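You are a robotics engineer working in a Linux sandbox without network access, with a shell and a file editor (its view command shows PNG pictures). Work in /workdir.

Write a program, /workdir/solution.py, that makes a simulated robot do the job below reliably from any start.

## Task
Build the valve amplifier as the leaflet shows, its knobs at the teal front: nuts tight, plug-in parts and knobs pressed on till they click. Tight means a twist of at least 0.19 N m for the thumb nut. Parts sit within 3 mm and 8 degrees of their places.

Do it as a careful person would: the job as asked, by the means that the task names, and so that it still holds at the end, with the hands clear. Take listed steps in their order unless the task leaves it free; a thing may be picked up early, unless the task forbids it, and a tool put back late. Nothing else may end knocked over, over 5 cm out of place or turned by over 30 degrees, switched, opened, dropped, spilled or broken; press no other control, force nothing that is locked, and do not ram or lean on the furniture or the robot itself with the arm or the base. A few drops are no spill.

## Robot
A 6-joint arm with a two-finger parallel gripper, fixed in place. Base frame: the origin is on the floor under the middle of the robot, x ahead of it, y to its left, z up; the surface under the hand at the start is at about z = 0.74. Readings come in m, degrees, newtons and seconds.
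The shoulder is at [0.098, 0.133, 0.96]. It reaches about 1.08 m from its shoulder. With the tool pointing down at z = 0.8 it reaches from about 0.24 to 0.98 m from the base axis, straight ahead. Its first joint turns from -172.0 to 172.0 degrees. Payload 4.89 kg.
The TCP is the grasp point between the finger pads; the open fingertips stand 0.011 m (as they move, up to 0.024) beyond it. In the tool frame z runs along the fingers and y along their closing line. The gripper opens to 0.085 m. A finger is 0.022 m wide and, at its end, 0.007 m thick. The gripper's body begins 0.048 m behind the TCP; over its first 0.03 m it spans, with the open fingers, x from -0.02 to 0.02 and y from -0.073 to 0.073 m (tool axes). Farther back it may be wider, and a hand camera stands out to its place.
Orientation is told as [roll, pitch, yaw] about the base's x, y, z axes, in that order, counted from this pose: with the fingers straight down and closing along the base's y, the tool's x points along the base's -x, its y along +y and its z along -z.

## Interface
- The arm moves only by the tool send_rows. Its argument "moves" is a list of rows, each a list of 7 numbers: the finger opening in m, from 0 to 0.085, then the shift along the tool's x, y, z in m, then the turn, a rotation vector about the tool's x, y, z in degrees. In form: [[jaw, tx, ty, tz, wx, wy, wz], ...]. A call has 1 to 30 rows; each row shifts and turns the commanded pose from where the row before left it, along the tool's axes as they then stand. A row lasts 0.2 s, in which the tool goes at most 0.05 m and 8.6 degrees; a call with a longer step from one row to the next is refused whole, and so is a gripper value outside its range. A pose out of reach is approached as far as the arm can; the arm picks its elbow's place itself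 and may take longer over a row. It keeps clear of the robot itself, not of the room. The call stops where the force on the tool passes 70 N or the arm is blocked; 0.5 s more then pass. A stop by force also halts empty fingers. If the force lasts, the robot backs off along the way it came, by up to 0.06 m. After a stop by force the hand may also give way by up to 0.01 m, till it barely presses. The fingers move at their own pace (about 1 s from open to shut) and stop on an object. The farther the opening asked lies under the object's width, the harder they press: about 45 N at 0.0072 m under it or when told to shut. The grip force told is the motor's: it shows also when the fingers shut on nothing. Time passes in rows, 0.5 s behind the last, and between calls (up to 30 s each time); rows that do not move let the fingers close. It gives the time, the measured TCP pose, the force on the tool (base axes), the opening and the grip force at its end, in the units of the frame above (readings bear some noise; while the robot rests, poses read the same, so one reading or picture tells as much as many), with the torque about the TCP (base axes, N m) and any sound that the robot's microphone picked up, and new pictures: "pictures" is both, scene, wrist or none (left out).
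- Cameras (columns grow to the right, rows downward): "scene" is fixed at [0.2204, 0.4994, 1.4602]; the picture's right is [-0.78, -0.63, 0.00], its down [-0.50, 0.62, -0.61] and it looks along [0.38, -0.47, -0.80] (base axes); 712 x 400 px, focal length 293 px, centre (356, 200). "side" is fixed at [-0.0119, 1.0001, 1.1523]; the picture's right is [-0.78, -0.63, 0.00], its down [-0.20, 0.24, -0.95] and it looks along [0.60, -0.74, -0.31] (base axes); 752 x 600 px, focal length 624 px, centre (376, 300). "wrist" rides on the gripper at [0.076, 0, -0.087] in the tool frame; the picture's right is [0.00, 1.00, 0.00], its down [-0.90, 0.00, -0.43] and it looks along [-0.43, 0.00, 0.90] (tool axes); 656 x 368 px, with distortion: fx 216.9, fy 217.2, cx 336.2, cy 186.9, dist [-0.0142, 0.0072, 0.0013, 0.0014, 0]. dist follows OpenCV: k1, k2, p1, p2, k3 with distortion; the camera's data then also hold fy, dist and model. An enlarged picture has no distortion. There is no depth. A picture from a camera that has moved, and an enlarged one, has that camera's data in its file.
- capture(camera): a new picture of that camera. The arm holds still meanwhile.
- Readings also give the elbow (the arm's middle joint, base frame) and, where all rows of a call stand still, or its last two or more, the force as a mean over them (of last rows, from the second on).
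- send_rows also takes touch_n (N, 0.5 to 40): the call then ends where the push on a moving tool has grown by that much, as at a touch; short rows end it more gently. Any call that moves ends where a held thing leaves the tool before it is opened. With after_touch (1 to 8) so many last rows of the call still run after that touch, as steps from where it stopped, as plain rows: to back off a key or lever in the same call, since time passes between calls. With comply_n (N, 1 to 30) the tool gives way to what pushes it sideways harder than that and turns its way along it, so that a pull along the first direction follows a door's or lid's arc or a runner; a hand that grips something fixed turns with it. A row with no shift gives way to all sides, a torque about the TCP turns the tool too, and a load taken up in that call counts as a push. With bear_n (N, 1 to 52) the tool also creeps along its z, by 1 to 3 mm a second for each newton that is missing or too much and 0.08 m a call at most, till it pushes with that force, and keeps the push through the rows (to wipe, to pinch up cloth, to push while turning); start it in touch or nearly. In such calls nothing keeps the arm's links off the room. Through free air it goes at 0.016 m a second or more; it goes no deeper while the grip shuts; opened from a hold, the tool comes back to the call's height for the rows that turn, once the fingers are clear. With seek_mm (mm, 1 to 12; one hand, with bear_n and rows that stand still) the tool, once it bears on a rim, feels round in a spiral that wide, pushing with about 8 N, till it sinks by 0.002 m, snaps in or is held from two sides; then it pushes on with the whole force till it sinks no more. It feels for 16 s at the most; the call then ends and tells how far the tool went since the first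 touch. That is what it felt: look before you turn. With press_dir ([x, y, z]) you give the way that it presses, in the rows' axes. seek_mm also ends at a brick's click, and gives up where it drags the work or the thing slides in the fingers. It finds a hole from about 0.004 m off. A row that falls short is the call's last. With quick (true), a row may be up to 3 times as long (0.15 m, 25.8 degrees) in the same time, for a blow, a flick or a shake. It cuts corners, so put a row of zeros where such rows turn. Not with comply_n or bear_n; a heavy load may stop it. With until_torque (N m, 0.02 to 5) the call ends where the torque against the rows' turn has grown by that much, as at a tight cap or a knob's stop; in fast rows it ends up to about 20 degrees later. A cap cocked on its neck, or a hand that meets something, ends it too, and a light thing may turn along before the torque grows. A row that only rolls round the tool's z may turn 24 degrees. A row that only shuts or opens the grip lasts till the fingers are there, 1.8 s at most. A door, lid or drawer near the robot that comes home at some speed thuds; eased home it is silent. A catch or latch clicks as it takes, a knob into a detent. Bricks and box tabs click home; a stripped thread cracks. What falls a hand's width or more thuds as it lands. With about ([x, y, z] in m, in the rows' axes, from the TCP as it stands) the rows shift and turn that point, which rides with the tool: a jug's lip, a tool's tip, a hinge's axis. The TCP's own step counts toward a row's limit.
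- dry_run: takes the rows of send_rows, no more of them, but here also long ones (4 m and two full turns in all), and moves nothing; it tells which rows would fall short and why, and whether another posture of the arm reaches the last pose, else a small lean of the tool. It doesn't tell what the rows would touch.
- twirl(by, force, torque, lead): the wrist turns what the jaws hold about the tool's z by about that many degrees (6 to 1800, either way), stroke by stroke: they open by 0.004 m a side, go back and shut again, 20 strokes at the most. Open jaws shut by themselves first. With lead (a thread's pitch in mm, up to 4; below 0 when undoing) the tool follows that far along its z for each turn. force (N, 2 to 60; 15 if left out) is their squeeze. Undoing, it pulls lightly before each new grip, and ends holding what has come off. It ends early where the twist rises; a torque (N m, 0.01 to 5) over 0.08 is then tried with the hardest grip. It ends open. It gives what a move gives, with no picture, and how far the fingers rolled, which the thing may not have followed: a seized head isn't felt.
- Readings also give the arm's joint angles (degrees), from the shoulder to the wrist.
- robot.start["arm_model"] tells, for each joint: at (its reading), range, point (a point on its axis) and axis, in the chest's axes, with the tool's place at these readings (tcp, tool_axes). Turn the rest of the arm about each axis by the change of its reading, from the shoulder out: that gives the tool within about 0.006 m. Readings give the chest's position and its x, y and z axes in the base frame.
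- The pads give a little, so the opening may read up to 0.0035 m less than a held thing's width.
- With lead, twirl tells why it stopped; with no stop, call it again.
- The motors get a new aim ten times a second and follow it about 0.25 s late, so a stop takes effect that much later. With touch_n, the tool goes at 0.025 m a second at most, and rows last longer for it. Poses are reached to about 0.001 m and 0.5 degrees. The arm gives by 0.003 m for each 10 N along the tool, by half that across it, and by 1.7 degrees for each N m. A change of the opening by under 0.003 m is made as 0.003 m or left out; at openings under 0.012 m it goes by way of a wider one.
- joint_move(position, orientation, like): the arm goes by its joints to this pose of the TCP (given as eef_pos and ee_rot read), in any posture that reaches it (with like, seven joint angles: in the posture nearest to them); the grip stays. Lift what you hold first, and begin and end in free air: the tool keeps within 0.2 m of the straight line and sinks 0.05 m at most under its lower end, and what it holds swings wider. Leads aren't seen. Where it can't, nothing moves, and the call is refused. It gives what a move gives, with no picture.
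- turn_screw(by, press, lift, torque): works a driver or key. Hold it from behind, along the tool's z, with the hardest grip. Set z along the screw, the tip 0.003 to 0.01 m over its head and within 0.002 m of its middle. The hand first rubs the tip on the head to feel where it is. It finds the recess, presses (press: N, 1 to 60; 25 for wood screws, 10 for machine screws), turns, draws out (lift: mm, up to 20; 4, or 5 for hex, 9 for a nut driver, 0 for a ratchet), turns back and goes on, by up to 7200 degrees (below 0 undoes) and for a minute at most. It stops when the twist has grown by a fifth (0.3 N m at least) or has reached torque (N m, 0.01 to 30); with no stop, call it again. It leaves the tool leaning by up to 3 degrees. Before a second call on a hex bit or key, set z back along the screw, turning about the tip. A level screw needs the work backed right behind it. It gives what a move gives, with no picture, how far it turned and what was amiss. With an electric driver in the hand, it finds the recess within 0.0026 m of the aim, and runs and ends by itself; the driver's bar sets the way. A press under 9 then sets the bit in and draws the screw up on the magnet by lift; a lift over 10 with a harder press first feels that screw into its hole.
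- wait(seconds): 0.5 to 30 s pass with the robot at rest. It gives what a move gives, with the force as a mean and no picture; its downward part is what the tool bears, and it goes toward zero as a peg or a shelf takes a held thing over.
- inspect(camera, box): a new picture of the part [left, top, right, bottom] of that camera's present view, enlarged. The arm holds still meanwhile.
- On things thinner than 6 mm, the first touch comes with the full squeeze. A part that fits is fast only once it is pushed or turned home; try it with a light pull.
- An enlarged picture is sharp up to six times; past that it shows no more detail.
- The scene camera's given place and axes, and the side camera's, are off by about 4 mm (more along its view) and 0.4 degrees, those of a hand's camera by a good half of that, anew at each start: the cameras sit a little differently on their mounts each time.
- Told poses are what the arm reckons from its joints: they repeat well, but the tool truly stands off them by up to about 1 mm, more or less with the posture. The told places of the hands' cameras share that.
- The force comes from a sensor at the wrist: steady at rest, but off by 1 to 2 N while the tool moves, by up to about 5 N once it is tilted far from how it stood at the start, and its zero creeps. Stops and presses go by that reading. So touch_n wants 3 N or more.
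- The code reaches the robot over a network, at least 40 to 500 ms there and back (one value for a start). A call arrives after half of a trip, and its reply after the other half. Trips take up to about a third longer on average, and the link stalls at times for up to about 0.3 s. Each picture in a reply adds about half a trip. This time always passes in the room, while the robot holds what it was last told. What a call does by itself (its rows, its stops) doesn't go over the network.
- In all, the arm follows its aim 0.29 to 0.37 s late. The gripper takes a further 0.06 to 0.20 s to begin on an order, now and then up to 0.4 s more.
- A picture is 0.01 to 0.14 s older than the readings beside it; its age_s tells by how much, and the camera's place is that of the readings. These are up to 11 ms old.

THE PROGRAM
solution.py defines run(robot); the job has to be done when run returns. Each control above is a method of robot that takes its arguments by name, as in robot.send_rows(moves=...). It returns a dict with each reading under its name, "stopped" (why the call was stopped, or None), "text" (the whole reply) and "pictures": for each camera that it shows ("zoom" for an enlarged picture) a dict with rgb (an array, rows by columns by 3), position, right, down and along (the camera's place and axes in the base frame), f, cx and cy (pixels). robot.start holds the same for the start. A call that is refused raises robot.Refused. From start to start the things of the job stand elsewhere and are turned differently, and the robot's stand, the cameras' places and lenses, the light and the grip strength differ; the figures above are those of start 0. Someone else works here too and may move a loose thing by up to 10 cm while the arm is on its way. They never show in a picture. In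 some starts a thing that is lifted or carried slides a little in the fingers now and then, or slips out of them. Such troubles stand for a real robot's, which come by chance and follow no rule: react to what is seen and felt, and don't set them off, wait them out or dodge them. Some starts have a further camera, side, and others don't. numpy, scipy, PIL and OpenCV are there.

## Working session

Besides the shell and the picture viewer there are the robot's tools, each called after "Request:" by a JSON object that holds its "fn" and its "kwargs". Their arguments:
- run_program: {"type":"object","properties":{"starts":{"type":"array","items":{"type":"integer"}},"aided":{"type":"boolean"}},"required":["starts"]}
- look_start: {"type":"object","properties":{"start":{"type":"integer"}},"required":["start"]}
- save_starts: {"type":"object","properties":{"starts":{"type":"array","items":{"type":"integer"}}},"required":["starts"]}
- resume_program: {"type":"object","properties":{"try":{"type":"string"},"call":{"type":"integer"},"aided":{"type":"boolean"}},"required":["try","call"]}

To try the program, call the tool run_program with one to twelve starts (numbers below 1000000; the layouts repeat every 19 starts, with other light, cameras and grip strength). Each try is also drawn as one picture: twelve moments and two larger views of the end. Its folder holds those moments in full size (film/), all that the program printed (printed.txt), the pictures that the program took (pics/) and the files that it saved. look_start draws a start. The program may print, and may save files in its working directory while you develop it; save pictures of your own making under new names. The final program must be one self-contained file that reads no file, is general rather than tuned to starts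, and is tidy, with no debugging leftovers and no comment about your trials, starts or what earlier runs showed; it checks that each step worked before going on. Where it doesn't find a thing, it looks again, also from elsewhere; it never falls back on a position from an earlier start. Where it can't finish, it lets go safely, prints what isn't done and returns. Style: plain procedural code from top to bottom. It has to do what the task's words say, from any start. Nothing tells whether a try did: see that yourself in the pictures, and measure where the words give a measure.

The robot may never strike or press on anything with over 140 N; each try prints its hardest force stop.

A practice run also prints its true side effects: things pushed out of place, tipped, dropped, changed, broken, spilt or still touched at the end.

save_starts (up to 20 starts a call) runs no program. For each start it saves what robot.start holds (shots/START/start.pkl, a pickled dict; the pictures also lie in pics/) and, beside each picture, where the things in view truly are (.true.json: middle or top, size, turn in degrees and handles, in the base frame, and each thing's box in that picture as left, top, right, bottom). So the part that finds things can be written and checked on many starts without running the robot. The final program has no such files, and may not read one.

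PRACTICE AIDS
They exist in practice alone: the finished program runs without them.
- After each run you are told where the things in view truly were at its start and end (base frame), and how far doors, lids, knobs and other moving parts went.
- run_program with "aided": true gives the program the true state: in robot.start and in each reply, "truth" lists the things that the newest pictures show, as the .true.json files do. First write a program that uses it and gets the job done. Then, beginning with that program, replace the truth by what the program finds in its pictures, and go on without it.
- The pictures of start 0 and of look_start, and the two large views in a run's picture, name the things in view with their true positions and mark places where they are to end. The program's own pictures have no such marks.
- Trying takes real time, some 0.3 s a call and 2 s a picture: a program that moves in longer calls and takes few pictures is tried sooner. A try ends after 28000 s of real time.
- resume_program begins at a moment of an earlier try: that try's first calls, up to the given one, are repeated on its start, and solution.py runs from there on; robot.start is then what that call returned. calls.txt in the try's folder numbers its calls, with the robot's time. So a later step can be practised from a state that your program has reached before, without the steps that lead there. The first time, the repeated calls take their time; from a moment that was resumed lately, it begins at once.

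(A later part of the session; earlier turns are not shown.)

```bash
cd /workdir; cat dev/p0_debug.py dev/p1_motion.py dev/p4_parts.py
```

```text
# DEBUG BEGIN
import time
def _f(x):
    if isinstance(x, np.ndarray) and x.shape == (4, 4):
        return '<' + ' '.join(f'{v:.1f}' for v in x[:3, 3] * 1000) + '|' + ' '.join(f'{v:.1f}' for v in turn_of(x)) + '>'
    if isinstance(x, (np.ndarray, list, tuple)):
        return '[' + ' '.join(_f(v) for v in x) + ']'
    if isinstance(x, (float, np.floating)):
        return f'{x:.2f}' if abs(x) > 0.02 or x == 0 else f'{x:.4f}'
    return str(x)
def log(*a):
    with open('log.txt', 'a') as f:
        f.write(f"{S['reply'].get('clock', 0):6.0f} c{S.get('calls', 0)} " + ' '.join(_f(x) for x in a) + '\n')
    if a[0] in ('DONE', 'trouble'):
        import pickle
        pickle.dump({k: S[k] for k in S if k not in ('robot', 'reply', 'lens')}, open(f"S_{S.get('calls', 0)}.pkl", 'wb'))
def snap(name, view, items, others=()):
    S['snaps'] = S.get('snaps', 0) + 1
    im = np.clip(view['rgb'][..., ::-1] * 1.2, 0, 255).astype(np.uint8)
    for shape, T in items:
        p, w = visible_edges(shape, T, view, others)
        if len(p) == 0: continue
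        n, o, s = find_edges(view, apply(T, p), w @ T[:3, :3].T, 1.0)
        for (u, v), oo, ss in zip(project(view, apply(T, p))[0], o, s):
            cv2.circle(im, (int(u * 16), int(v * 16)), 14, (0, 255, 255) if abs(oo) < 1.3 and ss > .5 else (255, 0, 255), -1, cv2.LINE_AA, 4)
    cv2.imwrite(f"d{S['reply'].get('clock', 0):04.0f}_{S['snaps']}_{name}.jpg", im[::-1, ::-1])
def snap_face(face):
    S['snaps'] = S.get('snaps', 0) + 1
    cv2.imwrite(f"d{S['reply'].get('clock', 0):04.0f}_{S['snaps']}_face.jpg", np.clip(face[::-1] ** 2, 0, 255).astype(np.uint8))
class _Count:
    def __init__(self, robot): self._r = robot
    def __getattr__(self, k):
        v = getattr(self._r, k)
        if k in ('start', 'Refused'): return v
        def call(**kw):
            r = v(**kw); S['calls'] = S.get('calls', 0) + 1
            odd = {q: r[q] for q in r if q not in ('eef_pos','ee_rot','contact_force','ft_torque','width','grip_force','joint angles','stopped','text','pictures','elbow','chest position','chest axes','truth','clock','mean force','fingers rolled','strokes') and not q.startswith(('joints allow','stopped in'))}
            if r.get('stopped') and 'changed by as much' not in r['stopped']: odd['stopped'] = r['stopped']
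            if odd and k != 'inspect': log('   !', k, str(odd)[:400])
            return r
        return call
_run = run
def run(robot):
    try:
        _run(_Count(robot))
    finally:
        log('cpu', time.process_time())
# DEBUG END
import functools
import itertools

import cv2
import numpy as np
from scipy import ndimage
from scipy.spatial.transform import Rotation

MM = 0.001
UP = np.array([0.0, 0.0, 1.0])
DOWN = np.diag([-1.0, 1.0, -1.0, 1.0])
OPEN = 0.085

S = {}


class Trouble(Exception):
    """A step did not go as expected and has to start anew."""


# ---------------------------------------------------------------- poses

def pose(position=(0, 0, 0), turn=(0, 0, 0)):
    """A 4x4 pose from a position and a rotation vector in degrees."""
    T = np.eye(4)
    T[:3, :3] = cv2.Rodrigues(np.radians(np.array(turn, float)))[0]
    T[:3, 3] = position
    return T


def turn_of(T):
    return Rotation.from_matrix(T[:3, :3]).as_rotvec(degrees=True)


def inv(T):
    return np.linalg.inv(T)


def apply(T, points):
    return np.asarray(points, float) @ T[:3, :3].T + T[:3, 3]


def at(T, position):
    T = T.copy()
    T[:3, 3] = position
    return T


def raised(T, height):
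    return at(T, T[:3, 3] + height * UP)


def yawed(position, yaw):
    return pose(position, (0, 0, yaw))


def heading(vector):
    return np.degrees(np.arctan2(vector[1], vector[0]))


def wrap(angle):
    return (angle + 180) % 360 - 180


def unit(vector):
    return vector / np.linalg.norm(vector, axis=-1, keepdims=True)


def hand_pose(position, yaw, lean=0.0):
    """Fingers down, the camera looking towards yaw; a lean swings the fingertips that way."""
    return yawed(position, yaw) @ pose(turn=(0, -lean, 0)) @ DOWN


# ---------------------------------------------------------------- the arm

def learn_arm(start):
    model = start['arm_model']
    point = np.array(model['point']) + start['chest position']
    side = np.array(model['axis'][1])
    flat = lambda v: np.linalg.norm(v - (v @ side) * side)
    S['shoulder'] = point[0]
    S['upper'], S['fore'] = flat(point[3] - point[1]), flat(point[4] - point[3])
    S['wrist'] = abs((point[6] - point[5]) @ model['axis'][5])
    S['offset'] = (point[6] - point[0]) @ side
    S['tool_length'] = (np.array(model['tcp']) - model['point'][5]) @ model['axis'][6]
    S['limits'] = np.array(model['range'])[[0, 1, 3, 4, 5, 6]]
    tool = np.eye(4)
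    tool[:3, :3] = Rotation.from_matrix(np.array(start['chest axes']).T @ np.array(model['tool_axes']).T).as_matrix()
    tool[:3, 3] = start['eef_pos']
    S['mount'] = inv(tool) @ told_camera(start['pictures']['wrist'])
    S['aim'], S['lens'] = tool, start['pictures']['wrist']


def solve_arm(T):
    """Joint angles for a tool pose and the points that the forearm and wrist pass through, or None."""
    z = T[:3, 2]
    centre = T[:3, 3] - S['tool_length'] * z - S['shoulder']
    radius = np.hypot(*centre[:2])
    if radius < S['offset'] + 0.1:
        return None
    q1 = np.arctan2(centre[1], centre[0]) - np.arcsin(S['offset'] / radius)
    out, side = np.array([np.cos(q1), np.sin(q1), 0]), np.array([-np.sin(q1), np.cos(q1), 0])
    link = unit(np.cross(z, side))
    wrist = centre - S['wrist'] * link
    a, b, u, v = S['upper'], S['fore'], wrist @ out, wrist[2]
    bend = (u * u + v * v - a * a - b * b) / (2 * a * b)
    if not -0.85 < bend < 0.975:
        return None
    q3 = np.arccos(bend)
    q2 = np.arctan2(u, v) - np.arctan2(b * np.sin(q3), a + b * bend)
    q = np.degrees([q1, q2, q3, q2 + q3 + np.arctan2(link[2], link @ out), np.arccos(side @ z),
                    np.arctan2(link @ T[:3, 1], -link @ T[:3, 0])])
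    if np.any(q < S['limits'][:, 0] + 4) or np.any(q > S['limits'][:, 1] - 4) or abs(q[4] - 90) > 62:
        return None
    elbow, end = a * (np.sin(q2) * out + np.cos(q2) * UP), u * out + v * UP
    chain = np.array([end + k * (elbow - end) for k in (0.45, 0.3, 0.15, 0)] + [(end + wrist) / 2, wrist, centre, centre + 0.07 * z])
    near_stand = (np.hypot(chain[:, 0], chain[:, 1]) < 0.29) & (chain[:, 2] < -0.03)
    return None if near_stand.any() else (q, chain + S['shoulder'])


def note(reply):
    """Keep the newest readings."""
    if 'eef_pos' in reply:
        S['reply'] = reply
        S['tool'] = np.eye(4)
        S['tool'][:3, :3] = Rotation.from_euler('xyz', reply['ee_rot'], degrees=True).as_matrix() @ DOWN[:3, :3]
        S['tool'][:3, 3] = reply['eef_pos']
        S['clicked'] = S.get('clicked') or any(word in str(reply.get('heard')) for word in ('snap', 'click'))
    return reply


def send(poses, jaw=None, **options):
    """Drive through the poses, one row for each, and keep track of the commanded pose."""
    S['jaw'] = S['jaw'] if jaw is None else float(np.clip(jaw, 0, OPEN))
    way = [S['aim']] + poses
    steps = [inv(A) @ B for A, B in zip(way, poses)]
    rows = [[S['jaw'], *np.round(step[:3, 3], 6).tolist(), *np.round(turn_of(step), 4).tolist()] for step in steps]
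    for first in range(0, len(rows), 30):
        reply = note(S['robot'].send_rows(moves=rows[first:first + 30], **options))
        if reply['stopped']:
            break
    aim = way[-1]
    if reply['stopped'] or 'bear_n' in options:
        along = unit(way[-1][:3, 3] - way[0][:3, 3] + 1e-9 * aim[:3, 2])
        aim = at(aim, aim[:3, 3] + along * (along @ (S['tool'] - aim)[:3, 3]))
    miss = inv(aim) @ S['tool']
    if 'seek_mm' in options or np.linalg.norm(miss[:3, 3]) > 1.3 * MM or np.linalg.norm(turn_of(miss)) > 0.8:
        S['aim'] = S['tool']
    else:
        S['aim'] = aim @ pose(0.25 * miss[:3, 3], 0.25 * turn_of(miss))
    return reply


def between(A, B, step=0.04, turn=7.5):
    """Poses on the straight way from A to B."""
    rotation = turn_of(inv(A) @ B)
    shift = B[:3, 3] - A[:3, 3]
    n = int(max(1, np.ceil(np.linalg.norm(shift) / step), np.ceil(np.linalg.norm(rotation) / turn)))
    return [at(A @ pose(turn=rotation * k / n), A[:3, 3] + shift * k / n) for k in range(1, n + 1)]


def sweep(A, B, step=0.045):
    """Poses on an arc about the robot from A to B, turning the way that the wrist allows, or None."""
    ends = solve_arm(A), solve_arm(B)
    if ends[1] is None:
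        return None
    a, b = A[:3, 3] - S['shoulder'], B[:3, 3] - S['shoulder']
    swing = wrap(heading(b) - heading(a))
    change = B[:3, :3] @ A[:3, :3].T
    spin = np.degrees(np.arctan2(change[1, 0] - change[0, 1], change[0, 0] + change[1, 1]))
    if ends[0] is not None:
        spin += 360 * np.round(((ends[1][0] - ends[0][0]) @ [1, 0, 0, 0, 0, -1] - spin) / 360)
    rest = turn_of(inv(A) @ yawed((0, 0, 0), -spin) @ B)
    ra, rb = np.hypot(*a[:2]), np.hypot(*b[:2])
    length = np.linalg.norm([max(ra, rb) * np.radians(swing), rb - ra, b[2] - a[2]])
    n = int(max(1, np.ceil(length / step), np.ceil((abs(spin) + np.linalg.norm(rest)) / 8.3)))
    poses = []
    for t in np.arange(1, n + 1) / n:
        angle, radius = np.radians(heading(a) + t * swing), ra + t * (rb - ra)
        place = S['shoulder'] + [radius * np.cos(angle), radius * np.sin(angle), a[2] + t * (b[2] - a[2])]
        poses.append(at(yawed((0, 0, 0), t * spin) @ A @ pose(turn=t * rest), place))
    return poses


# ---------------------------------------------------------------- cameras

def told_camera(picture):
    T = np.eye(4)
    T[:3, :3] = Rotation.from_matrix(np.array([picture['right'], picture['down'], picture['along']]).T).as_matrix()
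    T[:3, 3] = picture['position']
    return T


# ---------------------------------------------------------------- the kit (mm; the front is towards -y)

STUDS = [(-81, -48), (81, -48), (-81, 48), (81, 48)]
SHAFTS = [(-36, -39), (0, -39), (36, -39)]
SOCKETS = [(-25, -1), (25, -1)]
CANS = [(-50, 33), (50, 33)]
FRAMES = {'transformer': (0, 37, 42, 30), 'relay': (-65, -9, 20, 27), 'regulator': (65, -9, 16, 30)}

SHAPE = {kind: np.array(prisms) for kind, prisms in {
    'chassis': [box(0, 0, 0, 16.2, 188.3, 122.5), box(0, -63.2, 1.5, 10.5, 190, 3.2)]
               + [rod(x, y, *size) for x, y in STUDS for size in ((16.2, 22.5, 10), (22.5, 69.7, 5.7), (71, 71, 4))],
    'board': [box(0, 0, -1.7, -0.3, 179.6, 115.6)]
             + [rod(x, y, 0, 0, 8.2) for x, y in STUDS]
             + [rod(x, y, *size) for x, y in CANS for size in ((0, 5, 27.6), (5, 5, 22.8))]
             + [box(x, y, low, 5, w + rim, d + rim) for x, y, w, d in FRAMES.values() for low, rim in ((0, 5.6), (5, 0.8))]
             + [rod(x, y, *size) for x, y in SOCKETS for size in ((0, 21, 26.8), (21, 21, 23))]
             + [box(x, y, 0, 9.5, 16, 16) for x, y in SHAFTS]
             + [rod(x, y, *size) for x, y in SHAFTS for size in ((9.5, 48.3, 6), (49.5, 49.5, 4.2))],
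    'plate': [box(0, 0, -3, -0.25, 189.65, 123.8), box(0, 31.6, 0, 18, 55, 15.4), box(0, -59, 0, 0, 186, 3.2)]
             + [rod(x, y, 0, 0, size) for places, size in ((STUDS, 7.4), (SHAFTS, 9), (SOCKETS, 26)) for x, y in places],
    'capacitor': [rod(0, 0, 0, 28.1, 21.7), rod(0, 0, 18.5, 21.5, 21.95)],
    'transformer': [box(0, 0, 0.8, 27.7, 41.1, 29.1), box(0, -0.2, 28.5, 28.5, 34, 22)],
    'regulator': [box(0, 0, 0.2, 8.9, 15.6, 29.6), box(0, 0, 9, 29, 4, 28.4)]
                 + [box(0, y, 9, 29, 15.8, 1.4) for y in np.linspace(-14.2, 14.2, 8)],
    'relay': [box(0, 0, 0.3, 25.7, 19.4, 26.6)],
    'sleeve': [rod(0, 0, 0.4, 34, 15), rod(0, 0, 34, 34, 6.8)],
    'nut': [rod(0, 0, 4.2, 13.6, 24.4), rod(0, 0, 13.6, 13.6, 6.8)],
    'knob': [rod(0, 0, 1.2, 15.4, 21), rod(0, 0, 16.6, 16.6, 18.6)],
    'valve': [rod(0, 0, 17, 54, 22), rod(0, 0, 44, 48, 19)],
    'holder': [box(0, 0, 0.6, 21.5, 89.6, 35.6), rod(-27, 0, 21.5, 21.5, 23.3), rod(27, 0, 21.5, 21.5, 23.3)]
              + [rod(x, 0, *size) for x in (-27, 27) for size in ((22, 59, 22), (49, 53, 19))],
    'leaflet': [box(0, 153.5, -2, 0, 429, 307)],
    'hem': [box(0, 0, 0, 12, 424, 10)],
    'rest': [box(0, 0, -17, -3, 170, 106)],
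}.items()}
SOLID = {kind: shape[shape[:, 4] > shape[:, 3]] for kind, shape in SHAPE.items()}
SOLID.update({kind: np.array([prism]) for kind, prism in {
    'capacitor': rod(0, 0, 0, 28.5, 22), 'transformer': box(0, 0, 0, 28, 42, 30), 'regulator': box(0, 0, 0, 29, 16, 30),
    'relay': box(0, 0, 0, 26, 20, 27), 'sleeve': rod(0, 0, 0, 34, 15), 'nut': rod(0, 0, 0, 13.6, 24.4),
    'knob': rod(0, 0, 0, 16.5, 21), 'valve': rod(0, 0, 0, 68, 22), 'holder': box(0, 0, 0, 21.5, 90, 36)}.items()})

COUNT = {'chassis': 1, 'board': 1, 'plate': 1, 'holder': 1, 'capacitor': 2, 'transformer': 1, 'regulator': 1, 'relay': 1,
         'sleeve': 4, 'nut': 4, 'knob': 3, 'valve': 2}
BIG = ('chassis', 'board', 'plate')
UPRIGHT, ON_SIDE, ON_END, UPSIDE_DOWN = (0, 0, 0), (0, 90, 0), (90, 0, 0), (180, 0, 0)
# The ways in which a part may rest, the likeliest first.
ATTITUDES = {kind: [UPRIGHT] for kind in COUNT} | {
    'capacitor': [ON_SIDE, UPRIGHT], 'transformer': [UPRIGHT, ON_SIDE], 'regulator': [ON_SIDE, UPRIGHT],
    'relay': [ON_SIDE, UPRIGHT], 'sleeve': [UPRIGHT, ON_SIDE], 'nut': [UPRIGHT, UPSIDE_DOWN, ON_SIDE],
    'knob': [UPRIGHT, UPSIDE_DOWN, ON_SIDE], 'valve': [ON_SIDE, UPRIGHT]}
BLOCKS = ('transformer', 'regulator', 'relay')
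ROUND = ('capacitor', 'sleeve', 'nut', 'knob', 'valve')

# Where a part is held: x, y and height of the fingertips, and its widths along x and y there.
GRIP = {
    'board': [(x, y, tip, 26.8, 26.8) for x, y in SOCKETS for tip in (7, 12)] + [(*SHAFTS[k], 27, 6, 6) for k in (0, 2)],
    'plate': [(0, 32, 3, 56, 16)],
    'capacitor': [(0, 0, 12, 22, 22)], 'transformer': [(0, 0, 11, 42, 30)], 'regulator': [(0, 0, 15, 16, 28.5)],
    'relay': [(0, 0, 13, 20, 27)], 'sleeve': [(0, 0, 17, 15, 15)], 'nut': [(0, 0, 3.5, 24.4, 24.4)],
    'knob': [(0, 0, 4, 21, 21)], 'valve': [(0, 0, 40, 22, 22)],
}

# The leaflet's steps: each part and its seat on the chassis.
STEPS = ([('board', 0, 0, 25)] + [('capacitor', x, y, 25) for x, y in CANS]
         + [(kind, *FRAMES[kind][:2], 25) for kind in BLOCKS]
         + [('sleeve', x, y, 25) for x, y in STUDS] + [('plate', 0, 0, 62)] + [('nut', x, y, 61) for x, y in STUDS]
         + [('valve', x, y, 25) for x, y in SOCKETS] + [('knob', x, y, 63) for x, y in SHAFTS])
CLICKING = ('capacitor', 'transformer', 'regulator', 'relay', 'valve', 'knob')
# How high above its seat a part is brought, and below what height it has surely entered.
FITS = {'board': (62, 2.5), 'capacitor': (40, 4.3), 'transformer': (40, 4), 'regulator': (40, 4), 'relay': (40, 4),
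        'sleeve': (60, 3), 'plate': (30, 2.5), 'nut': (25, 11), 'valve': (52, 8), 'knob': (30, 7)}
NUT_TORQUE = 0.26
```

```bash
cd /workdir; cat dev/p5_plan.py
```

```text
# ---------------------------------------------------------------- keeping clear

@functools.lru_cache(500)
def outline(key):
    """Points on the edges of a shape, the middle of these and their greatest distance from it."""
    points = edges(np.frombuffer(key).reshape(-1, 7), 4 * MM)[0]
    middle = (points.min(0) + points.max(0)) / 2
    return points, middle, np.linalg.norm(points - middle, axis=1).max()


def gap(shape, T, others):
    """The least distance from a shape to the others, up to 30 mm."""
    points, middle, radius = outline(shape.tobytes())
    least, back = 30 * MM, inv(T)
    for other, U in others:
        theirs, centre, size = outline(other.tobytes())
        relative = back @ U
        if distance(shape, apply(relative, [centre]))[0] < size + least:
            mine = apply(inv(relative), points)
            mine = mine[np.linalg.norm(mine - centre, axis=1) < size + least]
            least = min(least, distance(shape, apply(relative, theirs)).min(), distance(other, mine).min(initial=1))
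    return least


def lowest(shape, T):
    """How high the lowest point of a shape is above the table."""
    return apply(T, outline(shape.tobytes())[0])[:, 2].min() - S['table']


def standing(*left_out):
    """All that stands on the table."""
    return [(SOLID[t['kind']], t['T']) for t in S['things'] if all(t is not o for o in left_out)] + S['clutter']


def arm_room(T, others):
    """The room round the forearm and wrist; below zero where the pose can't be taken."""
    arm = solve_arm(T)
    if arm is None:
        return -1.0
    return min([(arm[1][:, 2] - S['table']).min()] + [distance(shape, apply(inv(U), arm[1])).min() for shape, U in others]) - 0.085


def room(T, opening, others):
    """The room round the hand and arm in a pose."""
    links = arm_room(T, others)
    if links < 0:
        return links
    hand = hand_shape(round(opening, 4))
    return min(links, lowest(hand[2:], T) - 2 * MM, gap(hand[:6], T, others), gap(hand[6:], T, others) - 4 * MM)


def moving_bodies():
    """The hand and what it holds, in the tool frame."""
    if S['held'] is None:
        return [(hand_shape(OPEN), np.eye(4))]
    return [(hand_shape(round(S['width'], 3)), np.eye(4)), (SOLID[S['held']['kind']], S['grip'])]


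def route(A, B):
    """Poses that rise from A, swing over everything and come down to B, or None."""
    bodies, others = moving_bodies(), standing(S['held'])
    near = np.linalg.norm((A - B)[:2, 3]) < 0.02 and np.linalg.norm(turn_of(inv(A) @ B)) < 10
    for height in (0.0, 0.05, 0.07, 0.1, 0.14, 0.2, 0.3)[0 if near else 1 if S['held'] else 3:]:
        ends = [raised(T, max(0, height - min(lowest(shape, T @ G) for shape, G in bodies))) for T in (A, B)]
        way = sweep(*ends)
        if way is None or any(arm_room(P, others) < -0.01 for P in way):
            continue
        checked = [P for one, other in zip([ends[0]] + way, way) for P in between(one, other, 0.02, 10)]
        if all(min(gap(shape, P @ G, others), lowest(shape, P @ G)) > (0.003 if near else 0.015) for P in checked for shape, G in bodies):
            return between(A, ends[0]) + way + between(ends[1], B)
    return None


def move(poses, jaw=None, **options):
    """Drive through the poses; it is trouble if the part in the hand is lost or something is in the way."""
    reply = send(poses, None if S['held'] else jaw, **options)
    if S['held'] is not None and reply['width'] < max(S['width'] - 5 * MM, S['width'] / 3):
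        thing, S['held'] = S['held'], None
        thing['T'] = S['tool'] @ S['grip']
        forget(thing)
        raise Trouble(f"the {thing['kind']} slipped out of the fingers")
    if reply['stopped'] and not options:
        raise Trouble('the move was stopped: ' + reply['stopped'])
    if not reply['stopped'] and 'bear_n' not in options and np.linalg.norm((S['tool'] - poses[-1])[:3, 3]) > 4 * MM:
        raise Trouble('the arm fell short of its aim')
    return reply


def travel(goal, jaw=None):
    """Go to a pose over the top of things, if need be by way of a pose nearer to the robot."""
    way = route(S['aim'], goal)
    if way is None:
        outward = heading(S['aim'][:3, 3] + goal[:3, 3] - 2 * S['shoulder'])
        via = hand_pose(apply(yawed((*S['shoulder'][:2], S['table']), outward), (0.55, 0, 0.25)), outward)
        legs = route(S['aim'], via), route(via, goal)
        if None in legs:
            raise Trouble('there is no free way')
        way = legs[0] + legs[1]
    return move(way, jaw)


def forget(thing):
    """The thing is no longer where it was thought to be."""
    S['things'] = [other for other in S['things'] if other is not thing]
    S['lost'][thing['kind']] = middle_of(thing['kind'], thing['T'])
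    S['refuted'].append(thing)


# ---------------------------------------------------------------- looking

def look(point, size):
    """An enlarged wrist picture of what lies within size of a point."""
    lens = S['lens']
    local = apply(inv(S['tool'] @ S['mount'] @ S['twist']), point)
    middle = local[:2] / local[2] * lens['f'] + (lens['cx'], lens['cy'])
    frame = np.array(lens['rgb'].shape[1::-1])
    half = np.minimum(max(45, size * lens['f'] / local[2]), frame / 2)
    middle = np.clip(middle, half, frame - half)
    reply = S['robot'].inspect(camera='wrist', box=[int(v) for v in (*(middle - half), *(middle + half))])
    S['looks'] += 1
    change = inv(S['tool'] @ S['mount']) @ told_camera(reply['pictures']['zoom'])
    S['mount'] = S['mount'] @ pose(change[:3, 3] / S['looks'], turn_of(change) / S['looks'])
    return make_view(reply['pictures']['zoom'], True)


def look_at(thing, margin=15 * MM):
    points, middle, radius = outline(SOLID[thing['kind']].tobytes())
    return look(apply(thing['T'], middle), radius + margin)


def viewpoint(point, yaw, lean, height, slant=20):
    """The hand's pose that puts the camera this high above a point, which then lies slant degrees off the tool's z."""
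    T = hand_pose((0, 0, 0), yaw, lean)
    ray = T[:3, :3] @ (-np.sin(np.radians(slant)), 0, np.cos(np.radians(slant)))
    return at(T, point + ray * height / ray[2] - (T @ S['mount'])[:3, 3])


def go_to_see(point, poses, others):
    """Go to the first of the poses that can be taken and from which the point is in sight."""
    for T in poses:
        eye = (T @ S['mount'])[:3, 3]
        blocked = any(hidden(shape, apply(inv(U), point[None]), apply(inv(U), eye))[0] for shape, U in others)
        if not blocked and room(T, OPEN, standing()) > 8 * MM and (way := route(S['aim'], T)):
            return move(way, OPEN)
    return None


def views_of(thing, turns, height, margin=15 * MM):
    """Pictures of a thing with the hand turned in these ways, as far as the arm can get there."""
    point, views = middle_of(thing['kind'], thing['T']), []
    outward = heading(point - S['shoulder'])
    for turn, lean in turns:
        poses = [viewpoint(point, outward + turn, lean, height), viewpoint(point, outward + turn / 2, 15, height + 0.04),
                 viewpoint(point, outward + turn / 6, 30, height), viewpoint(point, outward + turn / 10, 45, height)]
        if go_to_see(point, poses, [] if thing['seat'] is not None else standing(thing)):
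            views.append(look_at(thing, margin))
    if not views:
        raise Trouble(f"no view of the {thing['kind']} is within reach")
    return views


# ---------------------------------------------------------------- choosing grasps

LEAST_ROOM = 1.5 * MM
SPARE = 10 * MM


def upright(T):
    return T[2, 2] > 0.9


def squared_up(T):
    """The turn that lays a part on the face on which it lies most nearly."""
    axis = np.abs(T[2, :3]).argmax()
    return {0: (0, -90 * np.sign(T[2, 0]), 0), 1: (90 * np.sign(T[2, 1]), 0, 0), 2: UPRIGHT if T[2, 2] > 0 else UPSIDE_DOWN}[axis]


def grasps(kind, T, leans):
    """Ways to hold a part as it lies: the hand's pose in the part's frame and the width."""
    for x, y, tip, *widths in GRIP[kind]:
        top = SOLID[kind][:, 4].max()
        if upright(T):
            angles = range(0, 360, 15 if kind in ROUND else 10 if kind == 'board' else 90)
            ways = [(yawed((0, 0, 0), a)[:3, 0], widths[a // 90 % 2]) for a in angles]
            up, point = UP, np.array([x, y, tip + 7]) * MM
        else:
            up, point = np.round(pose(turn=squared_up(T))[2, :3]), np.array([0, 0, top / 2])
            sizes = (*np.multiply(widths, MM), top)
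            ways = [(sign * np.eye(3)[k], sizes[k] / MM) for k in range(3) for sign in (-1, 1) if up[k] == 0]
        for (closing, width), lean in itertools.product(ways, leans):
            G = np.eye(4)
            G[:3, :3] = np.array([np.cross(up, closing), closing, -up]).T
            G = at(G, point) @ pose(turn=(0, lean, 0)) @ pose((0, 0, 7 * MM - fingertip(width * MM)))
            yield G, width * MM


def clear_of_floor(kind, G, width, *attitudes):
    """Shift a grasp so that the pads stay above what the part rests on, in each attitude."""
    pads = apply(G, outline(hand_shape(round(width, 4))[:2].tobytes())[0])
    solid = outline(SOLID[kind].tobytes())[0]
    for T in attitudes:
        up = np.round(pose(turn=squared_up(T))[2, :3])
        floor = 0 if up[2] == 1 else (solid @ up).min()
        G = at(G, G[:3, 3] + up * max(0, floor + 2.5 * MM - (pads @ up).min()))
    return G


def roomy_grasps(thing, T, goal, leans):
    """The grasps with room for the hand, for a part that lies at T and is to end the same way up as the goal."""
    kind, others = thing['kind'], standing(thing)
    for G, width in grasps(kind, T, leans):
        G = clear_of_floor(kind, G, width, T, goal)
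        if abs((goal @ G)[2, 1]) < 0.2 and (goal @ G)[2, 2] < -0.5 and solve_arm(raised(T @ G, 0.1)):
            own = gap(hand_shape(round(width + SPARE, 4)), T @ G, [(SOLID[kind], T)]) if kind in BIG else 1
            if own > LEAST_ROOM and (free := min(room(T @ G, width + SPARE, others), 2 * own)) > LEAST_ROOM:
                yield G, width, free


def turning(T):
    """How far the wrist is turned from its middle in a pose, from 0 to 1."""
    return abs(wrap(heading(T[:3, 1]) - 90 - heading(T[:3, 3] - S['shoulder']))) / 180


def plan(thing, goals, leans):
    """The best grasp that takes a part to one of the goals, which come with a cost each: grasp, width and goal."""
    T, others, options = thing['T'], standing(thing), []
    for G, width, free in roomy_grasps(thing, T, goals[0][0], leans) if goals else []:
        effort = 12 * MM / free + 20 * width + 200 * (T @ G)[2, 3] + S['doubt'] * S['dice'].random() + 0.2 * turning(T @ G)
        options += [(cost + effort + 8 * (2 + (T @ G)[2, 2] + (goal @ G)[2, 2]) + 0.2 * turning(goal @ G), G, width, goal)
                    for goal, cost in goals]
    best, rooms = (np.inf,), {}
    for cost, G, width, goal in sorted(options, key=lambda option: option[0]):
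        if cost + 0.4 > best[0]:
            break
        key = np.round(goal @ G + 1e-6, 3).tobytes(), width
        if key not in rooms:
            rooms[key] = room(goal @ G, width + 4 * MM, others) if solve_arm(raised(goal @ G, 0.09)) else -1
        if rooms[key] > LEAST_ROOM and cost + 12 * MM / rooms[key] < best[0]:
            best = cost + 12 * MM / rooms[key], G, width, goal
    return best[1:] or None


def free_poses(thing, turn, near, step=20):
    """Poses on the bare table, well within reach, in which a thing can rest turned so; each with a cost."""
    kind, others = thing['kind'], standing(thing)
    corner, bare = S['bare']
    need = 0.07 if kind in BIG else 0.04
    spots = np.argwhere(bare[::8, ::8] > need) * 8 * CELL + corner
    spots = np.c_[spots, np.full(len(spots), S['table'])]
    clear = np.min([distance(shape, apply(inv(U), spots + 0.01 * UP)) for shape, U in others], 0)
    radius = np.linalg.norm((spots - S['shoulder'])[:, :2], axis=1)
    costs = 4 * np.linalg.norm(spots - near, axis=1) + 0.04 / np.clip(clear - need + 0.02, 0.01, 0.08) + 3 * np.abs(radius - 0.6)
    rest, rim = resting(kind, turn), outline(SOLID[kind][:1].tobytes())[0]
    goals, taken = [], []
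    for k in np.argsort(costs):
        if clear[k] > need and 0.36 < radius[k] < 0.86 and all(np.linalg.norm(spots[k] - spot) > 0.06 for spot in taken):
            poses = [yawed(spots[k], yaw) @ rest for yaw in range(0, 360, step)]
            if kind in BIG:
                on_table = lambda T: ndimage.map_coordinates(bare, ((apply(T, rim)[:, :2] - corner) / CELL).T, order=0).min() > 0
                poses = [T for T in poses if on_table(T) and gap(SOLID[kind], T, others) > 8 * MM]
            cost = costs[k] + S['doubt'] * S['dice'].random()
            goals += [(T, cost) for T in poses]
            taken += [spots[k]] if poses else []
        if len(taken) == 12:
            break
    return goals


def next_move(thing, seat):
    """Grasp, width, goal and whether that is the seat; if not, it is a pose on the table that brings the part nearer to it."""
    kind, T = thing['kind'], thing['T']
    slight, tipping = (-15, 15, -23, 23, -30, 30), (-55, -45, -35, 35, 45, 55)
    any_lean = (0, *slight, -37, 37, -45, 45)
    on_table = lambda turn, step=20: free_poses(thing, turn, (T[:3, 3] + seat[:3, 3]) / 2, step)
    if upright(T):
        turns = range(0, 360, 15) if kind in ROUND else (0, 180) if kind == 'regulator' else (0,)
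        seats = [(seat @ yawed((0, 0, 0), turn), 0) for turn in turns]
        direct = plan(thing, seats, (0, *slight) if kind in BIG else (0,))
        aside = None if direct else plan(thing, on_table(UPRIGHT), any_lean)
        direct = direct or (None if aside else plan(thing, seats, any_lean))
    elif squared_up(T) == UPSIDE_DOWN:
        direct, aside = None, (plan(thing, on_table(ON_SIDE), tipping) or plan(thing, on_table(ON_END), tipping)
                               or plan(thing, on_table(UPSIDE_DOWN), any_lean))
    else:
        direct, aside = None, plan(thing, on_table(UPRIGHT), tipping)
        if not aside:
            inward = [(goal, cost) for goal, cost in on_table(squared_up(T), 30) if goal[:3, 2] @ unit(S['shoulder'] - goal[:3, 3]) > 0]
            aside = plan(thing, [(goal, cost) for goal, cost in inward if any(
                free > 6 * MM for _, _, free in roomy_grasps(thing, goal, seat, (-45, 45)))], any_lean)
    if not (direct or aside):
        raise Trouble(f'the {kind} cannot be gripped where it lies')
    return *(direct or aside), bool(direct)
```

```bash
cd /workdir; cat dev/p7_job.py
```

```text
# ---------------------------------------------------------------- taking stock

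def mounted():
    """The chassis and all that is on it."""
    return [thing for thing in S['things'] if thing['seat'] is not None]


def top_deck():
    """The uppermost of chassis, board and plate in the assembly."""
    return max((thing for thing in mounted() if thing['kind'] in BIG), key=lambda thing: thing['seat'][2, 3])


def place_assembly(deck, T):
    """Take the deck's pose as the whole assembly's."""
    S['chassis'] = T @ inv(deck['seat'])
    for thing in mounted():
        thing['T'] = S['chassis'] @ thing['seat']


def locate_kit():
    """The middle of the kit, from the fixed camera and wide pictures of the hand's camera."""
    start, outward = S['robot'].start, heading(S['tool'][:3, 3] - S['shoulder'])
    views = [make_view(start['pictures']['scene'], False)]
    for turn in (0, -35, 35):
        place = apply(yawed((*S['shoulder'][:2], S['table']), outward + turn), (0.62, 0, 0.41))
        views.append(make_view(move(sweep(S['aim'], hand_pose(place, outward + turn, 15)), pictures='wrist')['pictures']['wrist'], True))
        options = [candidates(kind, UPRIGHT, views, place, 1.0, S['table'] + 12 * MM, 4) for kind in BIG]
        groups = []
        for group in itertools.product(*options):
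            places = np.array([T[:3, 3] for _, T in group])
            gaps = [np.linalg.norm(a - b) for a, b in itertools.combinations(places, 2)]
            if min(gaps) > 0.1 and max(gaps) < 0.7:
                groups.append((sum(match for match, _ in group), places.mean(0)))
        merit, centre = max(groups, key=lambda group: group[0], default=(0, place))
        if merit > 1.25:
            break
    log('kit', merit, centre)
    return np.r_[centre[:2], S['table']]


def take_tiles(places):
    """Pictures from high above, one for each bearing and radius."""
    views = []
    for bearing, radius in places:
        lean, ahead = (20, 0.2) if radius > 0.85 else (0, 0.06)
        eye = apply(yawed((*S['shoulder'][:2], S['table']), bearing), (radius - ahead, 0, 0.41))
        T = hand_pose((0, 0, 0), bearing, lean)
        way = route(S['aim'], at(T, eye - (T @ S['mount'])[:3, 3]))
        if way:
            move(way, OPEN)
            rows, columns = S['lens']['rgb'].shape[:2]
            corners = np.array([0.26 * columns, 0.055 * rows, 0.76 * columns, 0.555 * rows])
            views.append(make_view(S['robot'].inspect(camera='wrist', box=corners.astype(int).tolist())['pictures']['zoom'], True))
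    return views


def survey():
    """Look over the whole workplace and note anew where everything is."""
    if not mounted():
        S['centre'] = locate_kit()
    centre, shift = S['centre'], (0, 0.35, -0.35)[S['surveys'] % 3]
    rings = ((0.38, 1), (0.58, 1.5), (0.78, 1.5), (0.98, 1))
    views = take_tiles([(heading(centre - S['shoulder']) + np.degrees((step + shift) * 0.3 / radius), radius)
                        for k, (radius, span) in enumerate(rings) for step in np.arange(-span, span + 0.1)[::(-1) ** k]])
    S['things'], S['surveys'], S['lost'] = mounted(), S['surveys'] + 1, {}
    if mounted():
        find_assembly(views, 0.3)
    search(BIG, views, centre, 0.6)
    big = [thing for thing in S['things'] if thing['kind'] in BIG]
    if not mounted() and big:
        centre = S['centre'] = np.r_[np.mean([thing['T'][:2, 3] for thing in big], 0), S['table']]
        for thing in big:
            slack = (5, 5, 0, 0, 0, 3) if thing['kind'] == 'chassis' else (5, 5, 4, 3, 3, 3)
            thing['T'] = fit(SHAPE[thing['kind']], thing['T'], showing(views, thing['T'][:3, 3], 6), slack, calibrate=True)[0]
    S['clutter'] = find_leaflet(views, centre)
    search(COUNT, views, centre, 0.6, 1 if S['surveys'] == 1 else 3)
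    search(COUNT, views, centre, 0.6)
    map_table(views, centre)
    S['clutter'] += [(SOLID['rest'], thing['T']) for thing in big if thing['seat'] is None and thing['kind'] != 'chassis'
                     and thing['T'][2, 3] > S['table'] + 6 * MM]


def find_assembly(views, half):
    deck = top_deck()
    floor = lowest(SOLID[deck['kind']], deck['T'])
    found = likely_poses(deck['kind'], [UPRIGHT], views, deck['T'][:3, 3], half, floor, [])
    log('assembly', [item[0] for item in found[:3]])
    if found and found[0][0] > 0.65:
        T = found[0][2]
        place_assembly(deck, yawed((*T[:2, 3], deck['T'][2, 3]), heading(T[:3, 0])))


def look_around(point):
    """Pictures from high above of what lies within some 0.2 m of a point."""
    bearing, radius = heading(point - S['shoulder']), np.linalg.norm((point - S['shoulder'])[:2])
    return take_tiles([(bearing + np.degrees(side / radius), np.clip(radius + out, 0.36, 1.0))
                       for side, out in ((-0.1, -0.08), (0.1, -0.08), (0.1, 0.08), (-0.1, 0.08))])


def study_assembly():
    """Measure the assembly from all sides; this also tells where the camera truly sits on the hand."""
    deck = top_deck()
    kind = deck['kind']
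    views = views_of(deck, ((-150, -10), (-80, 10), (0, -20), (0, 15), (80, 10), (150, -10)), 0.21)
    T = settle(kind, deck['T'], views, 5 * MM, standing(deck), kind == 'chassis')[0]
    before = S['twist'], S['certainty']
    for reach in (3 * MM, 1.5 * MM):
        S['certainty'] = np.linalg.inv(np.linalg.inv(before[1]) + np.diag(np.repeat([0.5, 0.1], 3) ** 2))
        T, score = fit(SHAPE[kind], T, views, (5, 5, 3, 0.3, 0.3, 3), reach, standing(deck), calibrate=True)
    log('study', kind, score, T, S['twist'], [mark_seen(kind, F, views) for F in flips(kind, T)])
    if score < 0.5:
        S['twist'], S['certainty'] = before
        find_assembly(look_around(T[:3, 3]), 0.25)
        raise Trouble('the assembly is not where it was')
    place_assembly(deck, yawed(T[:3, 3], heading(T[:3, 0])))
    S['table'], S['studied'] = S['chassis'][2, 3], kind


def loose(kind):
    """The part of this kind that is to be used next; it is looked for if none is known."""
    known = lambda: [thing for thing in S['things'] if thing['kind'] == kind and thing['seat'] is None]
    if kind in S['lost']:
        point = S['lost'].pop(kind)
        views = look_around(point)
        if kind == 'valve':
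            S['things'] = [thing for thing in S['things'] if thing['seat'] is not None or thing['kind'] not in ('holder', 'valve')]
        search(['holder', 'valve'] if kind == 'valve' else [kind], views, point, 0.3)
        if missing(kind) and mounted():
            search([kind], views, S['chassis'][:3, 3], 0.13, floor=top_deck()['seat'][2, 3] or 16 * MM)
        if missing(kind):
            survey()
    if not known():
        survey()
    if not known():
        raise Trouble(f'no {kind} is to be seen')
    return min(known(), key=lambda thing: (not upright(thing['T']) and kind == 'capacitor', np.linalg.norm(thing['T'][:3, 3] - S['tool'][:3, 3])))


# ---------------------------------------------------------------- telling which way round a part is

def confirm(thing, views, either_way=False):
    """Correct a loose part's pose from close views; it is trouble if the part isn't there."""
    kind, T = thing['kind'], thing['T']
    if kind == 'valve' and upright(T):
        T, score = fit(SHAPE[kind], T, views, (2, 2, 0, 0, 0, 0), 3 * MM, standing(thing))
    else:
        T, score = settle(kind, T, views, 4 * MM, standing(thing), either_way, close=True)
    points = outline(SOLID[kind][:1].tobytes())[0]
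    paint = share_of(PAINT[kind], apply(T, (points + points.mean(0)) / 2), views)
    log('confirm', kind, score, paint, (T - thing['T'])[:3, 3] / MM)
    snap(kind, views[0], [(SHAPE[kind], T)], standing(thing))
    if score < 0.5 or paint < 0.15:
        forget(thing)
        raise Trouble(f'the {kind} is not where it was')
    thing['T'] = T


def ink(kind, T, view):
    """The share of a part's top face that is print, and whether its heavier line, the first, lies towards the back."""
    _, _, _, _, top, a, b = SOLID[kind][0]
    x, y = np.meshgrid(np.linspace(-0.72 * a, 0.72 * a, 70), np.linspace(-0.6 * b, 0.6 * b, 70))
    face = sample(view['smooth'], project(view, apply(T, np.stack([x, y, top + 0 * x], -1)))[0])[..., :2].mean(2)
    paper = cv2.GaussianBlur(cv2.morphologyEx(face, cv2.MORPH_CLOSE, np.ones((15, 15))), (0, 0), 3)
    dark = np.clip((1 - face / paper - 0.04) / 0.08, 0, 1) + 1e-9
    snap_face(face)
    log('ink', dark.mean(), np.average((y - np.average(y, weights=dark)) ** 3, weights=dark) * 1e9, np.average(y, weights=dark) / MM)
    return dark.mean(), np.average((y - np.average(y, weights=dark)) ** 3, weights=dark) < 0


def find_printed_face(thing):
    """The relay's pose with its printed face as the top; where no print shows, the likeliest face that can't be seen."""
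    point, unseen = middle_of('relay', thing['T']), []
    options = flips('relay', thing['T'])
    easiest = lambda T: -2 * T[2, 2] - T[:3, 2] @ unit(S['shoulder'] - point)
    for T in sorted(options[::2], key=easiest) + sorted(options[1::2], key=easiest):
        poses = [viewpoint(point, heading(-T[:3, 2]) + off, lean, height, slant) for off in (0, -25, 25) for height in (0.15, 0.19)
                 for lean, slant in ((0, 45), (-15, 50), (20, 20), (45, 0))]
        if T[2, 2] > 0.7:
            view = views_of(thing, [(0, 0)], 0.17)[0]
        elif T[2, 2] > -0.7 and go_to_see(point, poses, standing(thing)):
            view = look_at(thing, 5 * MM)
        else:
            unseen.append(T)
            continue
        T, score = settle('relay', T, [view], 2 * MM, standing(thing), either_way=False)
        log('relay face', score)
        snap('relayface', view, [(SHAPE['relay'], T)])
        if score > 0.4 and ink('relay', T, view)[0] > 0.03:
            return T
    if not unseen:
        forget(thing)
        raise Trouble('no print shows on the relay')
    return unseen[0]


def identify(thing):
    """Look closely at a part to tell its top and its front."""
    kind = thing['kind']
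    views = views_of(thing, [(-60, 10), (60, 10)], 0.22) if kind in BIG else views_of(thing, [(0, 0)], 0.17)
    confirm(thing, views, either_way=True)
    if kind == 'relay' and not (upright(thing['T']) and ink(kind, thing['T'], views[0])[0] > 0.03):
        thing['T'] = find_printed_face(thing)
        views = views_of(thing, [(0, 0)], 0.17) if upright(thing['T']) else views
    if kind in ('relay', 'transformer') and upright(thing['T']):
        thing['T'] = thing['T'] @ yawed((0, 0, 0), 0 if ink(kind, thing['T'], views[0])[1] else 180)
    thing['known'] = True


# ---------------------------------------------------------------- handling

def seen_in_hand(start, slack, swings=(0,)):
    """The held part's pose in the tool frame as the camera sees it, its score, and the score of the pose started from."""
    thing = S['held']
    shape, thing['T'] = SHAPE[thing['kind']], S['tool'] @ start
    view = look_at(thing, 8 * MM)
    pads = yawed(apply(view['tool'], (0, 0, 0.012)), heading(view['tool'][:3, 1]) - 90)
    fits = [fit(shape, pads @ pose(turn=(0, swing, 0)) @ inv(pads) @ view['tool'] @ start, [view], slack, pivot=pads) for swing in swings]
    T, score = fits[np.argmax([score - 0.005 * abs(swing) for (_, score), swing in zip(fits, swings)])]
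    snap('hand', view, [(shape, T)])
    return inv(view['tool']) @ T, score, fit(shape, view['tool'] @ start, [view], np.zeros(6), 0)[1]


def check_grip():
    """See whether the part has slid in the fingers, and allow for it."""
    kind = S['held']['kind']
    leaning = S['tool'][2, 2] > -0.98
    slack = (3, 1, 3, 2, 4, 2) if kind in BIG else (1.5 if leaning else 0.5, 0.3, 4, 0.3, 3, 0.3)
    seen, score, unmoved = seen_in_hand(S['seen'], slack, (0, -5, 5, -10, 10))
    log('grip', kind, score, unmoved, (middle_of(kind, seen) - middle_of(kind, S['seen'])) / MM, turn_of(seen @ inv(S['seen'])))
    if score > 0.45 and (kind in BIG or score > unmoved + 0.15):
        S['grip'] = seen if kind in BIG else seen @ inv(S['seen']) @ S['grip']
        S['seen'] = seen
    S['held']['T'] = S['tool'] @ S['grip']


def pick(thing, G, width):
    """Grip a part as planned and lift it. Gives False if it lay elsewhere than the plan took it to."""
    kind, planned = thing['kind'], thing['T']
    travel(raised(planned @ G, 0.06), OPEN)
    confirm(thing, [look_at(thing)])
    grasp = thing['T'] @ G
    if np.linalg.norm((grasp - planned @ G)[:3, 3]) > 6 * MM or room(grasp, width + SPARE, standing(thing)) < 0:
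        return False
    move(between(S['aim'], raised(grasp, 0.04)) + [raised(grasp, 0.04)] * 3, width + SPARE)
    if move(between(S['aim'], grasp), touch_n=6)['stopped'] and S['tool'][2, 3] > grasp[2, 3] + 2 * MM:
        forget(thing)
        raise Trouble(f'the fingers met something on the way to the {kind}')
    reply = send([S['aim']], 0)
    log('shut', kind, reply['width'] / MM, width / MM, reply['grip_force'], reply['contact_force'])
    if not width - 4 * MM < reply['width'] < width + 2.5 * MM:
        send([S['aim']], width + SPARE)
        forget(thing)
        raise Trouble(f'the fingers did not close on the {kind}')
    miss = inv(grasp) @ S['tool']
    S['held'], S['width'], S['grip'] = thing, reply['width'], inv(G @ pose(miss[:3, 3] * (1, 0, 1), turn_of(miss) * (0, 1, 0)))
    S['picked'] = thing['T'], S['grip']
    S['seen'], score, _ = seen_in_hand(S['grip'], (3, 1.5, 3, 1.5, 3, 1.5))
    log('held', score, (middle_of(kind, S['seen']) - middle_of(kind, S['grip'])) / MM, turn_of(S['seen'] @ inv(S['grip'])))
    move(between(S['aim'], raised(S['aim'], 0.04), 0.01))
    return True


def height_above(goal):
    return (middle_of(S['held']['kind'], S['tool'] @ S['grip']) - middle_of(S['held']['kind'], goal))[2]


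def lower(goal, force=5):
    """Lower the held part straight down till it touches. Gives its height above the goal."""
    move(between(S['aim'], raised(S['aim'], -max(0, height_above(goal)) - 8 * MM), 2 * MM), touch_n=force)
    log('lower', height_above(goal) / MM, S['reply']['contact_force'], S['reply']['stopped'] is not None)
    return height_above(goal)


def press(goal, force, **options):
    """Push the held part down with a force. Gives its height above the goal."""
    move([S['aim']] * 5, bear_n=force, press_dir=(-S['aim'][2, :3]).tolist(), **options)
    log('press', force, options, inv(goal) @ S['tool'] @ S['grip'], S['reply']['contact_force'], S['clicked'], S['reply']['stopped'])
    return height_above(goal)


def release(by):
    """Open the fingers and rise."""
    thing, S['held'] = S['held'], None
    thing['T'] = S['tool'] @ S['grip']
    send([S['aim']], S['width'] + by)
    move(between(S['aim'], raised(S['aim'], 0.06), 0.02))


def set_down(goal):
    """Put the held part on the table."""
    thing = S['held']
    travel(raised(goal, 0.018) @ inv(S['grip']))
    if lower(goal, 4) > 9 * MM:
        S['clutter'].append((SOLID[thing['kind']], goal))
        raise Trouble('the place on the table is taken')
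    release(16 * MM)
    thing['T'], thing['known'] = at(goal, (*thing['T'][:2, 3], goal[2, 3])), False


def park():
    """Put the held part down the way up that it was found: where it came from, or else on the bare table."""
    thing, (origin, S['grip']) = S['held'], S['picked']
    goals = [goal for goal, _ in sorted(free_poses(thing, squared_up(origin), S['tool'][:3, 3]), key=lambda item: item[1])]
    awkward = thing['kind'] == 'valve' or gap(SOLID[thing['kind']], origin, [(SOLID[t['kind']], t['T']) for t in mounted()]) < 5 * MM
    for goal in goals + [origin] if awkward or S['doubt'] > 2 else [origin]:
        hand = goal @ inv(S['grip'])
        if goal is origin or room(hand, S['width'] + 16 * MM, standing(thing)) > MM and solve_arm(raised(hand, 0.09)):
            return set_down(goal)


def check_assembly(seat, hover):
    """With a part in the hand, see where the assembly now is; a large part is held aside for that."""
    deck, thing = top_deck(), S['held']
    if thing['kind'] in BIG:
        points = apply(deck['T'], outline(SOLID[deck['kind']].tobytes())[0][::4])
        options = [raised(hover @ pose((x, y, 0)), z) for x in (0, -0.06, 0.06) for y in (-0.17, -0.12, 0.12, 0.17) for z in (0.03, 0.08)]
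        options = [T for T in options if room(T, S['width'], standing(thing)) > 0.01 and gap(SOLID[thing['kind']], T @ S['grip'], standing(thing)) > 0.01]
        lens = dict(S['lens'], centre=np.array([S['lens']['cx'], S['lens']['cy']]), on_hand=True, opening=S['width'])
        sight = lambda T: in_sight(dict(lens, told=T @ S['mount'], tool=T), points, [(SOLID[thing['kind']], T @ S['grip'])]).mean()
        hover = max(options, key=sight, default=hover)
    travel(hover)
    thing['T'] = S['tool'] @ S['grip']
    view = look_at(deck)
    T, score = fit(SHAPE[deck['kind']], deck['T'], [view], (3, 3, 0, 0, 0, 2), others=standing(deck))
    shift = np.linalg.norm((T @ inv(deck['seat']) @ seat - S['chassis'] @ seat)[:3, 3])
    log('deck', score, inv(deck['T']) @ T)
    snap('deck', view, [(SHAPE[deck['kind']], T)], standing(deck))
    if score < 0.5 or shift > 3 * MM:
        S['studied'] = None
        raise Trouble('the assembly has moved')
    if thing['kind'] not in BIG:
        place_assembly(deck, T)


def tighten(nut, goal):
    """Run a nut down its stud till it is tight. The hand is set right again after every few strokes."""
    hand = at(S['aim'], (*S['aim'][:2, 3], (goal @ inv(S['grip']))[2, 3] + 1.5 * MM))
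    S['held'], tight = None, False
    for _ in range(12):
        reply = note(S['robot'].twirl(by=450, force=15, torque=NUT_TORQUE, lead=0.9))
        S['aim'], S['jaw'] = S['tool'], reply['width']
        log('twirl', reply.get('fingers rolled'), reply['stopped'], inv(hand) @ S['tool'], reply['width'] / MM)
        send([S['aim']], S['width'] + 9 * MM)
        move(between(S['aim'], hand, 2 * MM), touch_n=8)
        if 'torque' in str(reply['stopped']):
            view = look(middle_of('nut', goal), 0.025)
            T, score = fit(SHAPE['nut'], goal, [view], (0.3, 0.3, 5, 1, 1, 0))
            log('nut', score, inv(goal) @ T)
            snap('nut', view, [(SHAPE['nut'], T)])
            tight = score > 0.45 and T[2, 3] < goal[2, 3] + 2 * MM
            if tight:
                break
    move(between(S['aim'], raised(S['aim'], 0.06), 0.02))
    if not tight:
        nut['T'] = goal
        forget(nut)
        raise Trouble('the nut did not run down tight')


def push_home(kind, goal):
    """Lower the held part and work it down for as long as it gets deeper. Gives True once it is home."""
    entry, before, S['clicked'] = FITS[kind][1] * MM, np.inf, False
    for _ in range(4):
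        height = lower(goal)
        if kind in CLICKING and not S['clicked']:
            height = press(goal, 10)
        if height < entry or S['clicked'] or height > before - 0.7 * MM:
            break
        before = height
        press(goal, 10, seek_mm=4)
    for force in (36, 45) if kind in CLICKING and height < entry else ():
        if not S['clicked']:
            press(goal, force)
    return S['clicked'] if kind in CLICKING else height < entry


def insert(thing, seat):
    """Bring the held part over its seat and put it home."""
    kind, hover = thing['kind'], FITS[thing['kind']][0] * MM
    for _ in range(2):
        check_assembly(seat, raised(S['chassis'] @ seat, hover) @ inv(S['grip']))
        goal = S['chassis'] @ seat
        travel(raised(goal, hover) @ inv(S['grip']))
        check_grip()
        move(between(S['aim'], raised(goal, hover - 5 * MM) @ inv(S['grip'])))
        if push_home(kind, goal):
            break
        move(between(S['aim'], raised(S['aim'], hover - height_above(goal)), 0.01))
    else:
        raise Trouble(f'the {kind} does not go home')
    if kind in CLICKING:
        move([S['aim']] * 3, bear_n=2)
    if kind == 'nut':
        tighten(thing, goal)
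    else:
        release(12 * MM if kind in BIG else 6 * MM)
    thing['seat'], thing['T'] = seat, goal


# ---------------------------------------------------------------- the job

def advance(kind, seat):
    """Do the next thing that brings a part of this kind to its seat. Gives True once it is there."""
    if not mounted():
        chassis = loose('chassis')
        chassis['seat'], S['chassis'] = np.eye(4), chassis['T']
    if S['studied'] is None or S['studied'] == 'chassis' != top_deck()['kind']:
        study_assembly()
    thing = loose(kind)
    if not thing['known'] and (kind in MARKS or kind == 'relay'):
        identify(thing)
    G, width, goal, direct = next_move(thing, S['chassis'] @ seat)
    log('plan', kind, direct, G, goal)
    if not pick(thing, G, width):
        return False
    if direct:
        insert(thing, inv(S['chassis']) @ goal)
    else:
        set_down(goal)
    return direct


def back_off():
    """Get the hand clear and empty after trouble."""
    move(between(S['aim'], raised(S['aim'], np.clip(0.12 - lowest(hand_shape(OPEN), S['aim']), 0.01, 0.06)), 0.015))
    if S['held']:
        park()


def install(kind, seat):
    """Do one step of the leaflet, starting anew after trouble. Gives True once it is done."""
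    S['doubt'], troubled = 0, False
    for _ in range(24):
        try:
            if troubled:
                back_off()
            troubled = False
            if advance(kind, seat):
                return True
        except (Trouble, S['robot'].Refused) as trouble:
            print(f'{kind}: {trouble}')
            log('trouble', trouble)
            S['doubt'], troubled = S['doubt'] + 1, True
            if S['doubt'] > 11:
                break
    return False


def withdraw():
    """Put down whatever is still in the hand and take the hand clear."""
    if S['held']:
        drop = lowest(SOLID[S['held']['kind']], S['tool'] @ S['grip'])
        send(between(S['aim'], raised(S['aim'], -drop - 5 * MM), 0.01), touch_n=5)
        send([S['aim']], S['width'] + 16 * MM)
    send(between(S['aim'], raised(S['aim'], 0.1)))


def run(robot):
    S.clear()
    S.update(robot=robot, things=[], clutter=[], lost={}, refuted=[], held=None, jaw=OPEN, table=0.74, centre=None,
             tint=np.array([85.0, 115.0, 140.0]), twist=np.eye(4), certainty=np.diag(np.repeat([2, 0.4], 3) ** -2.0),
             looks=1, surveys=0, studied=None, dice=np.random.default_rng(0))
    learn_arm(robot.start)
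    note(robot.start)
    steps = list(STEPS)
    while steps and install(steps[0][0], pose(np.array(steps[0][1:]) * MM)):
        log('DONE', steps[0][0])
        steps.pop(0)
    withdraw()
    print('Not done: ' + ', '.join(step[0] for step in steps) if steps else 'The amplifier is built.')
```

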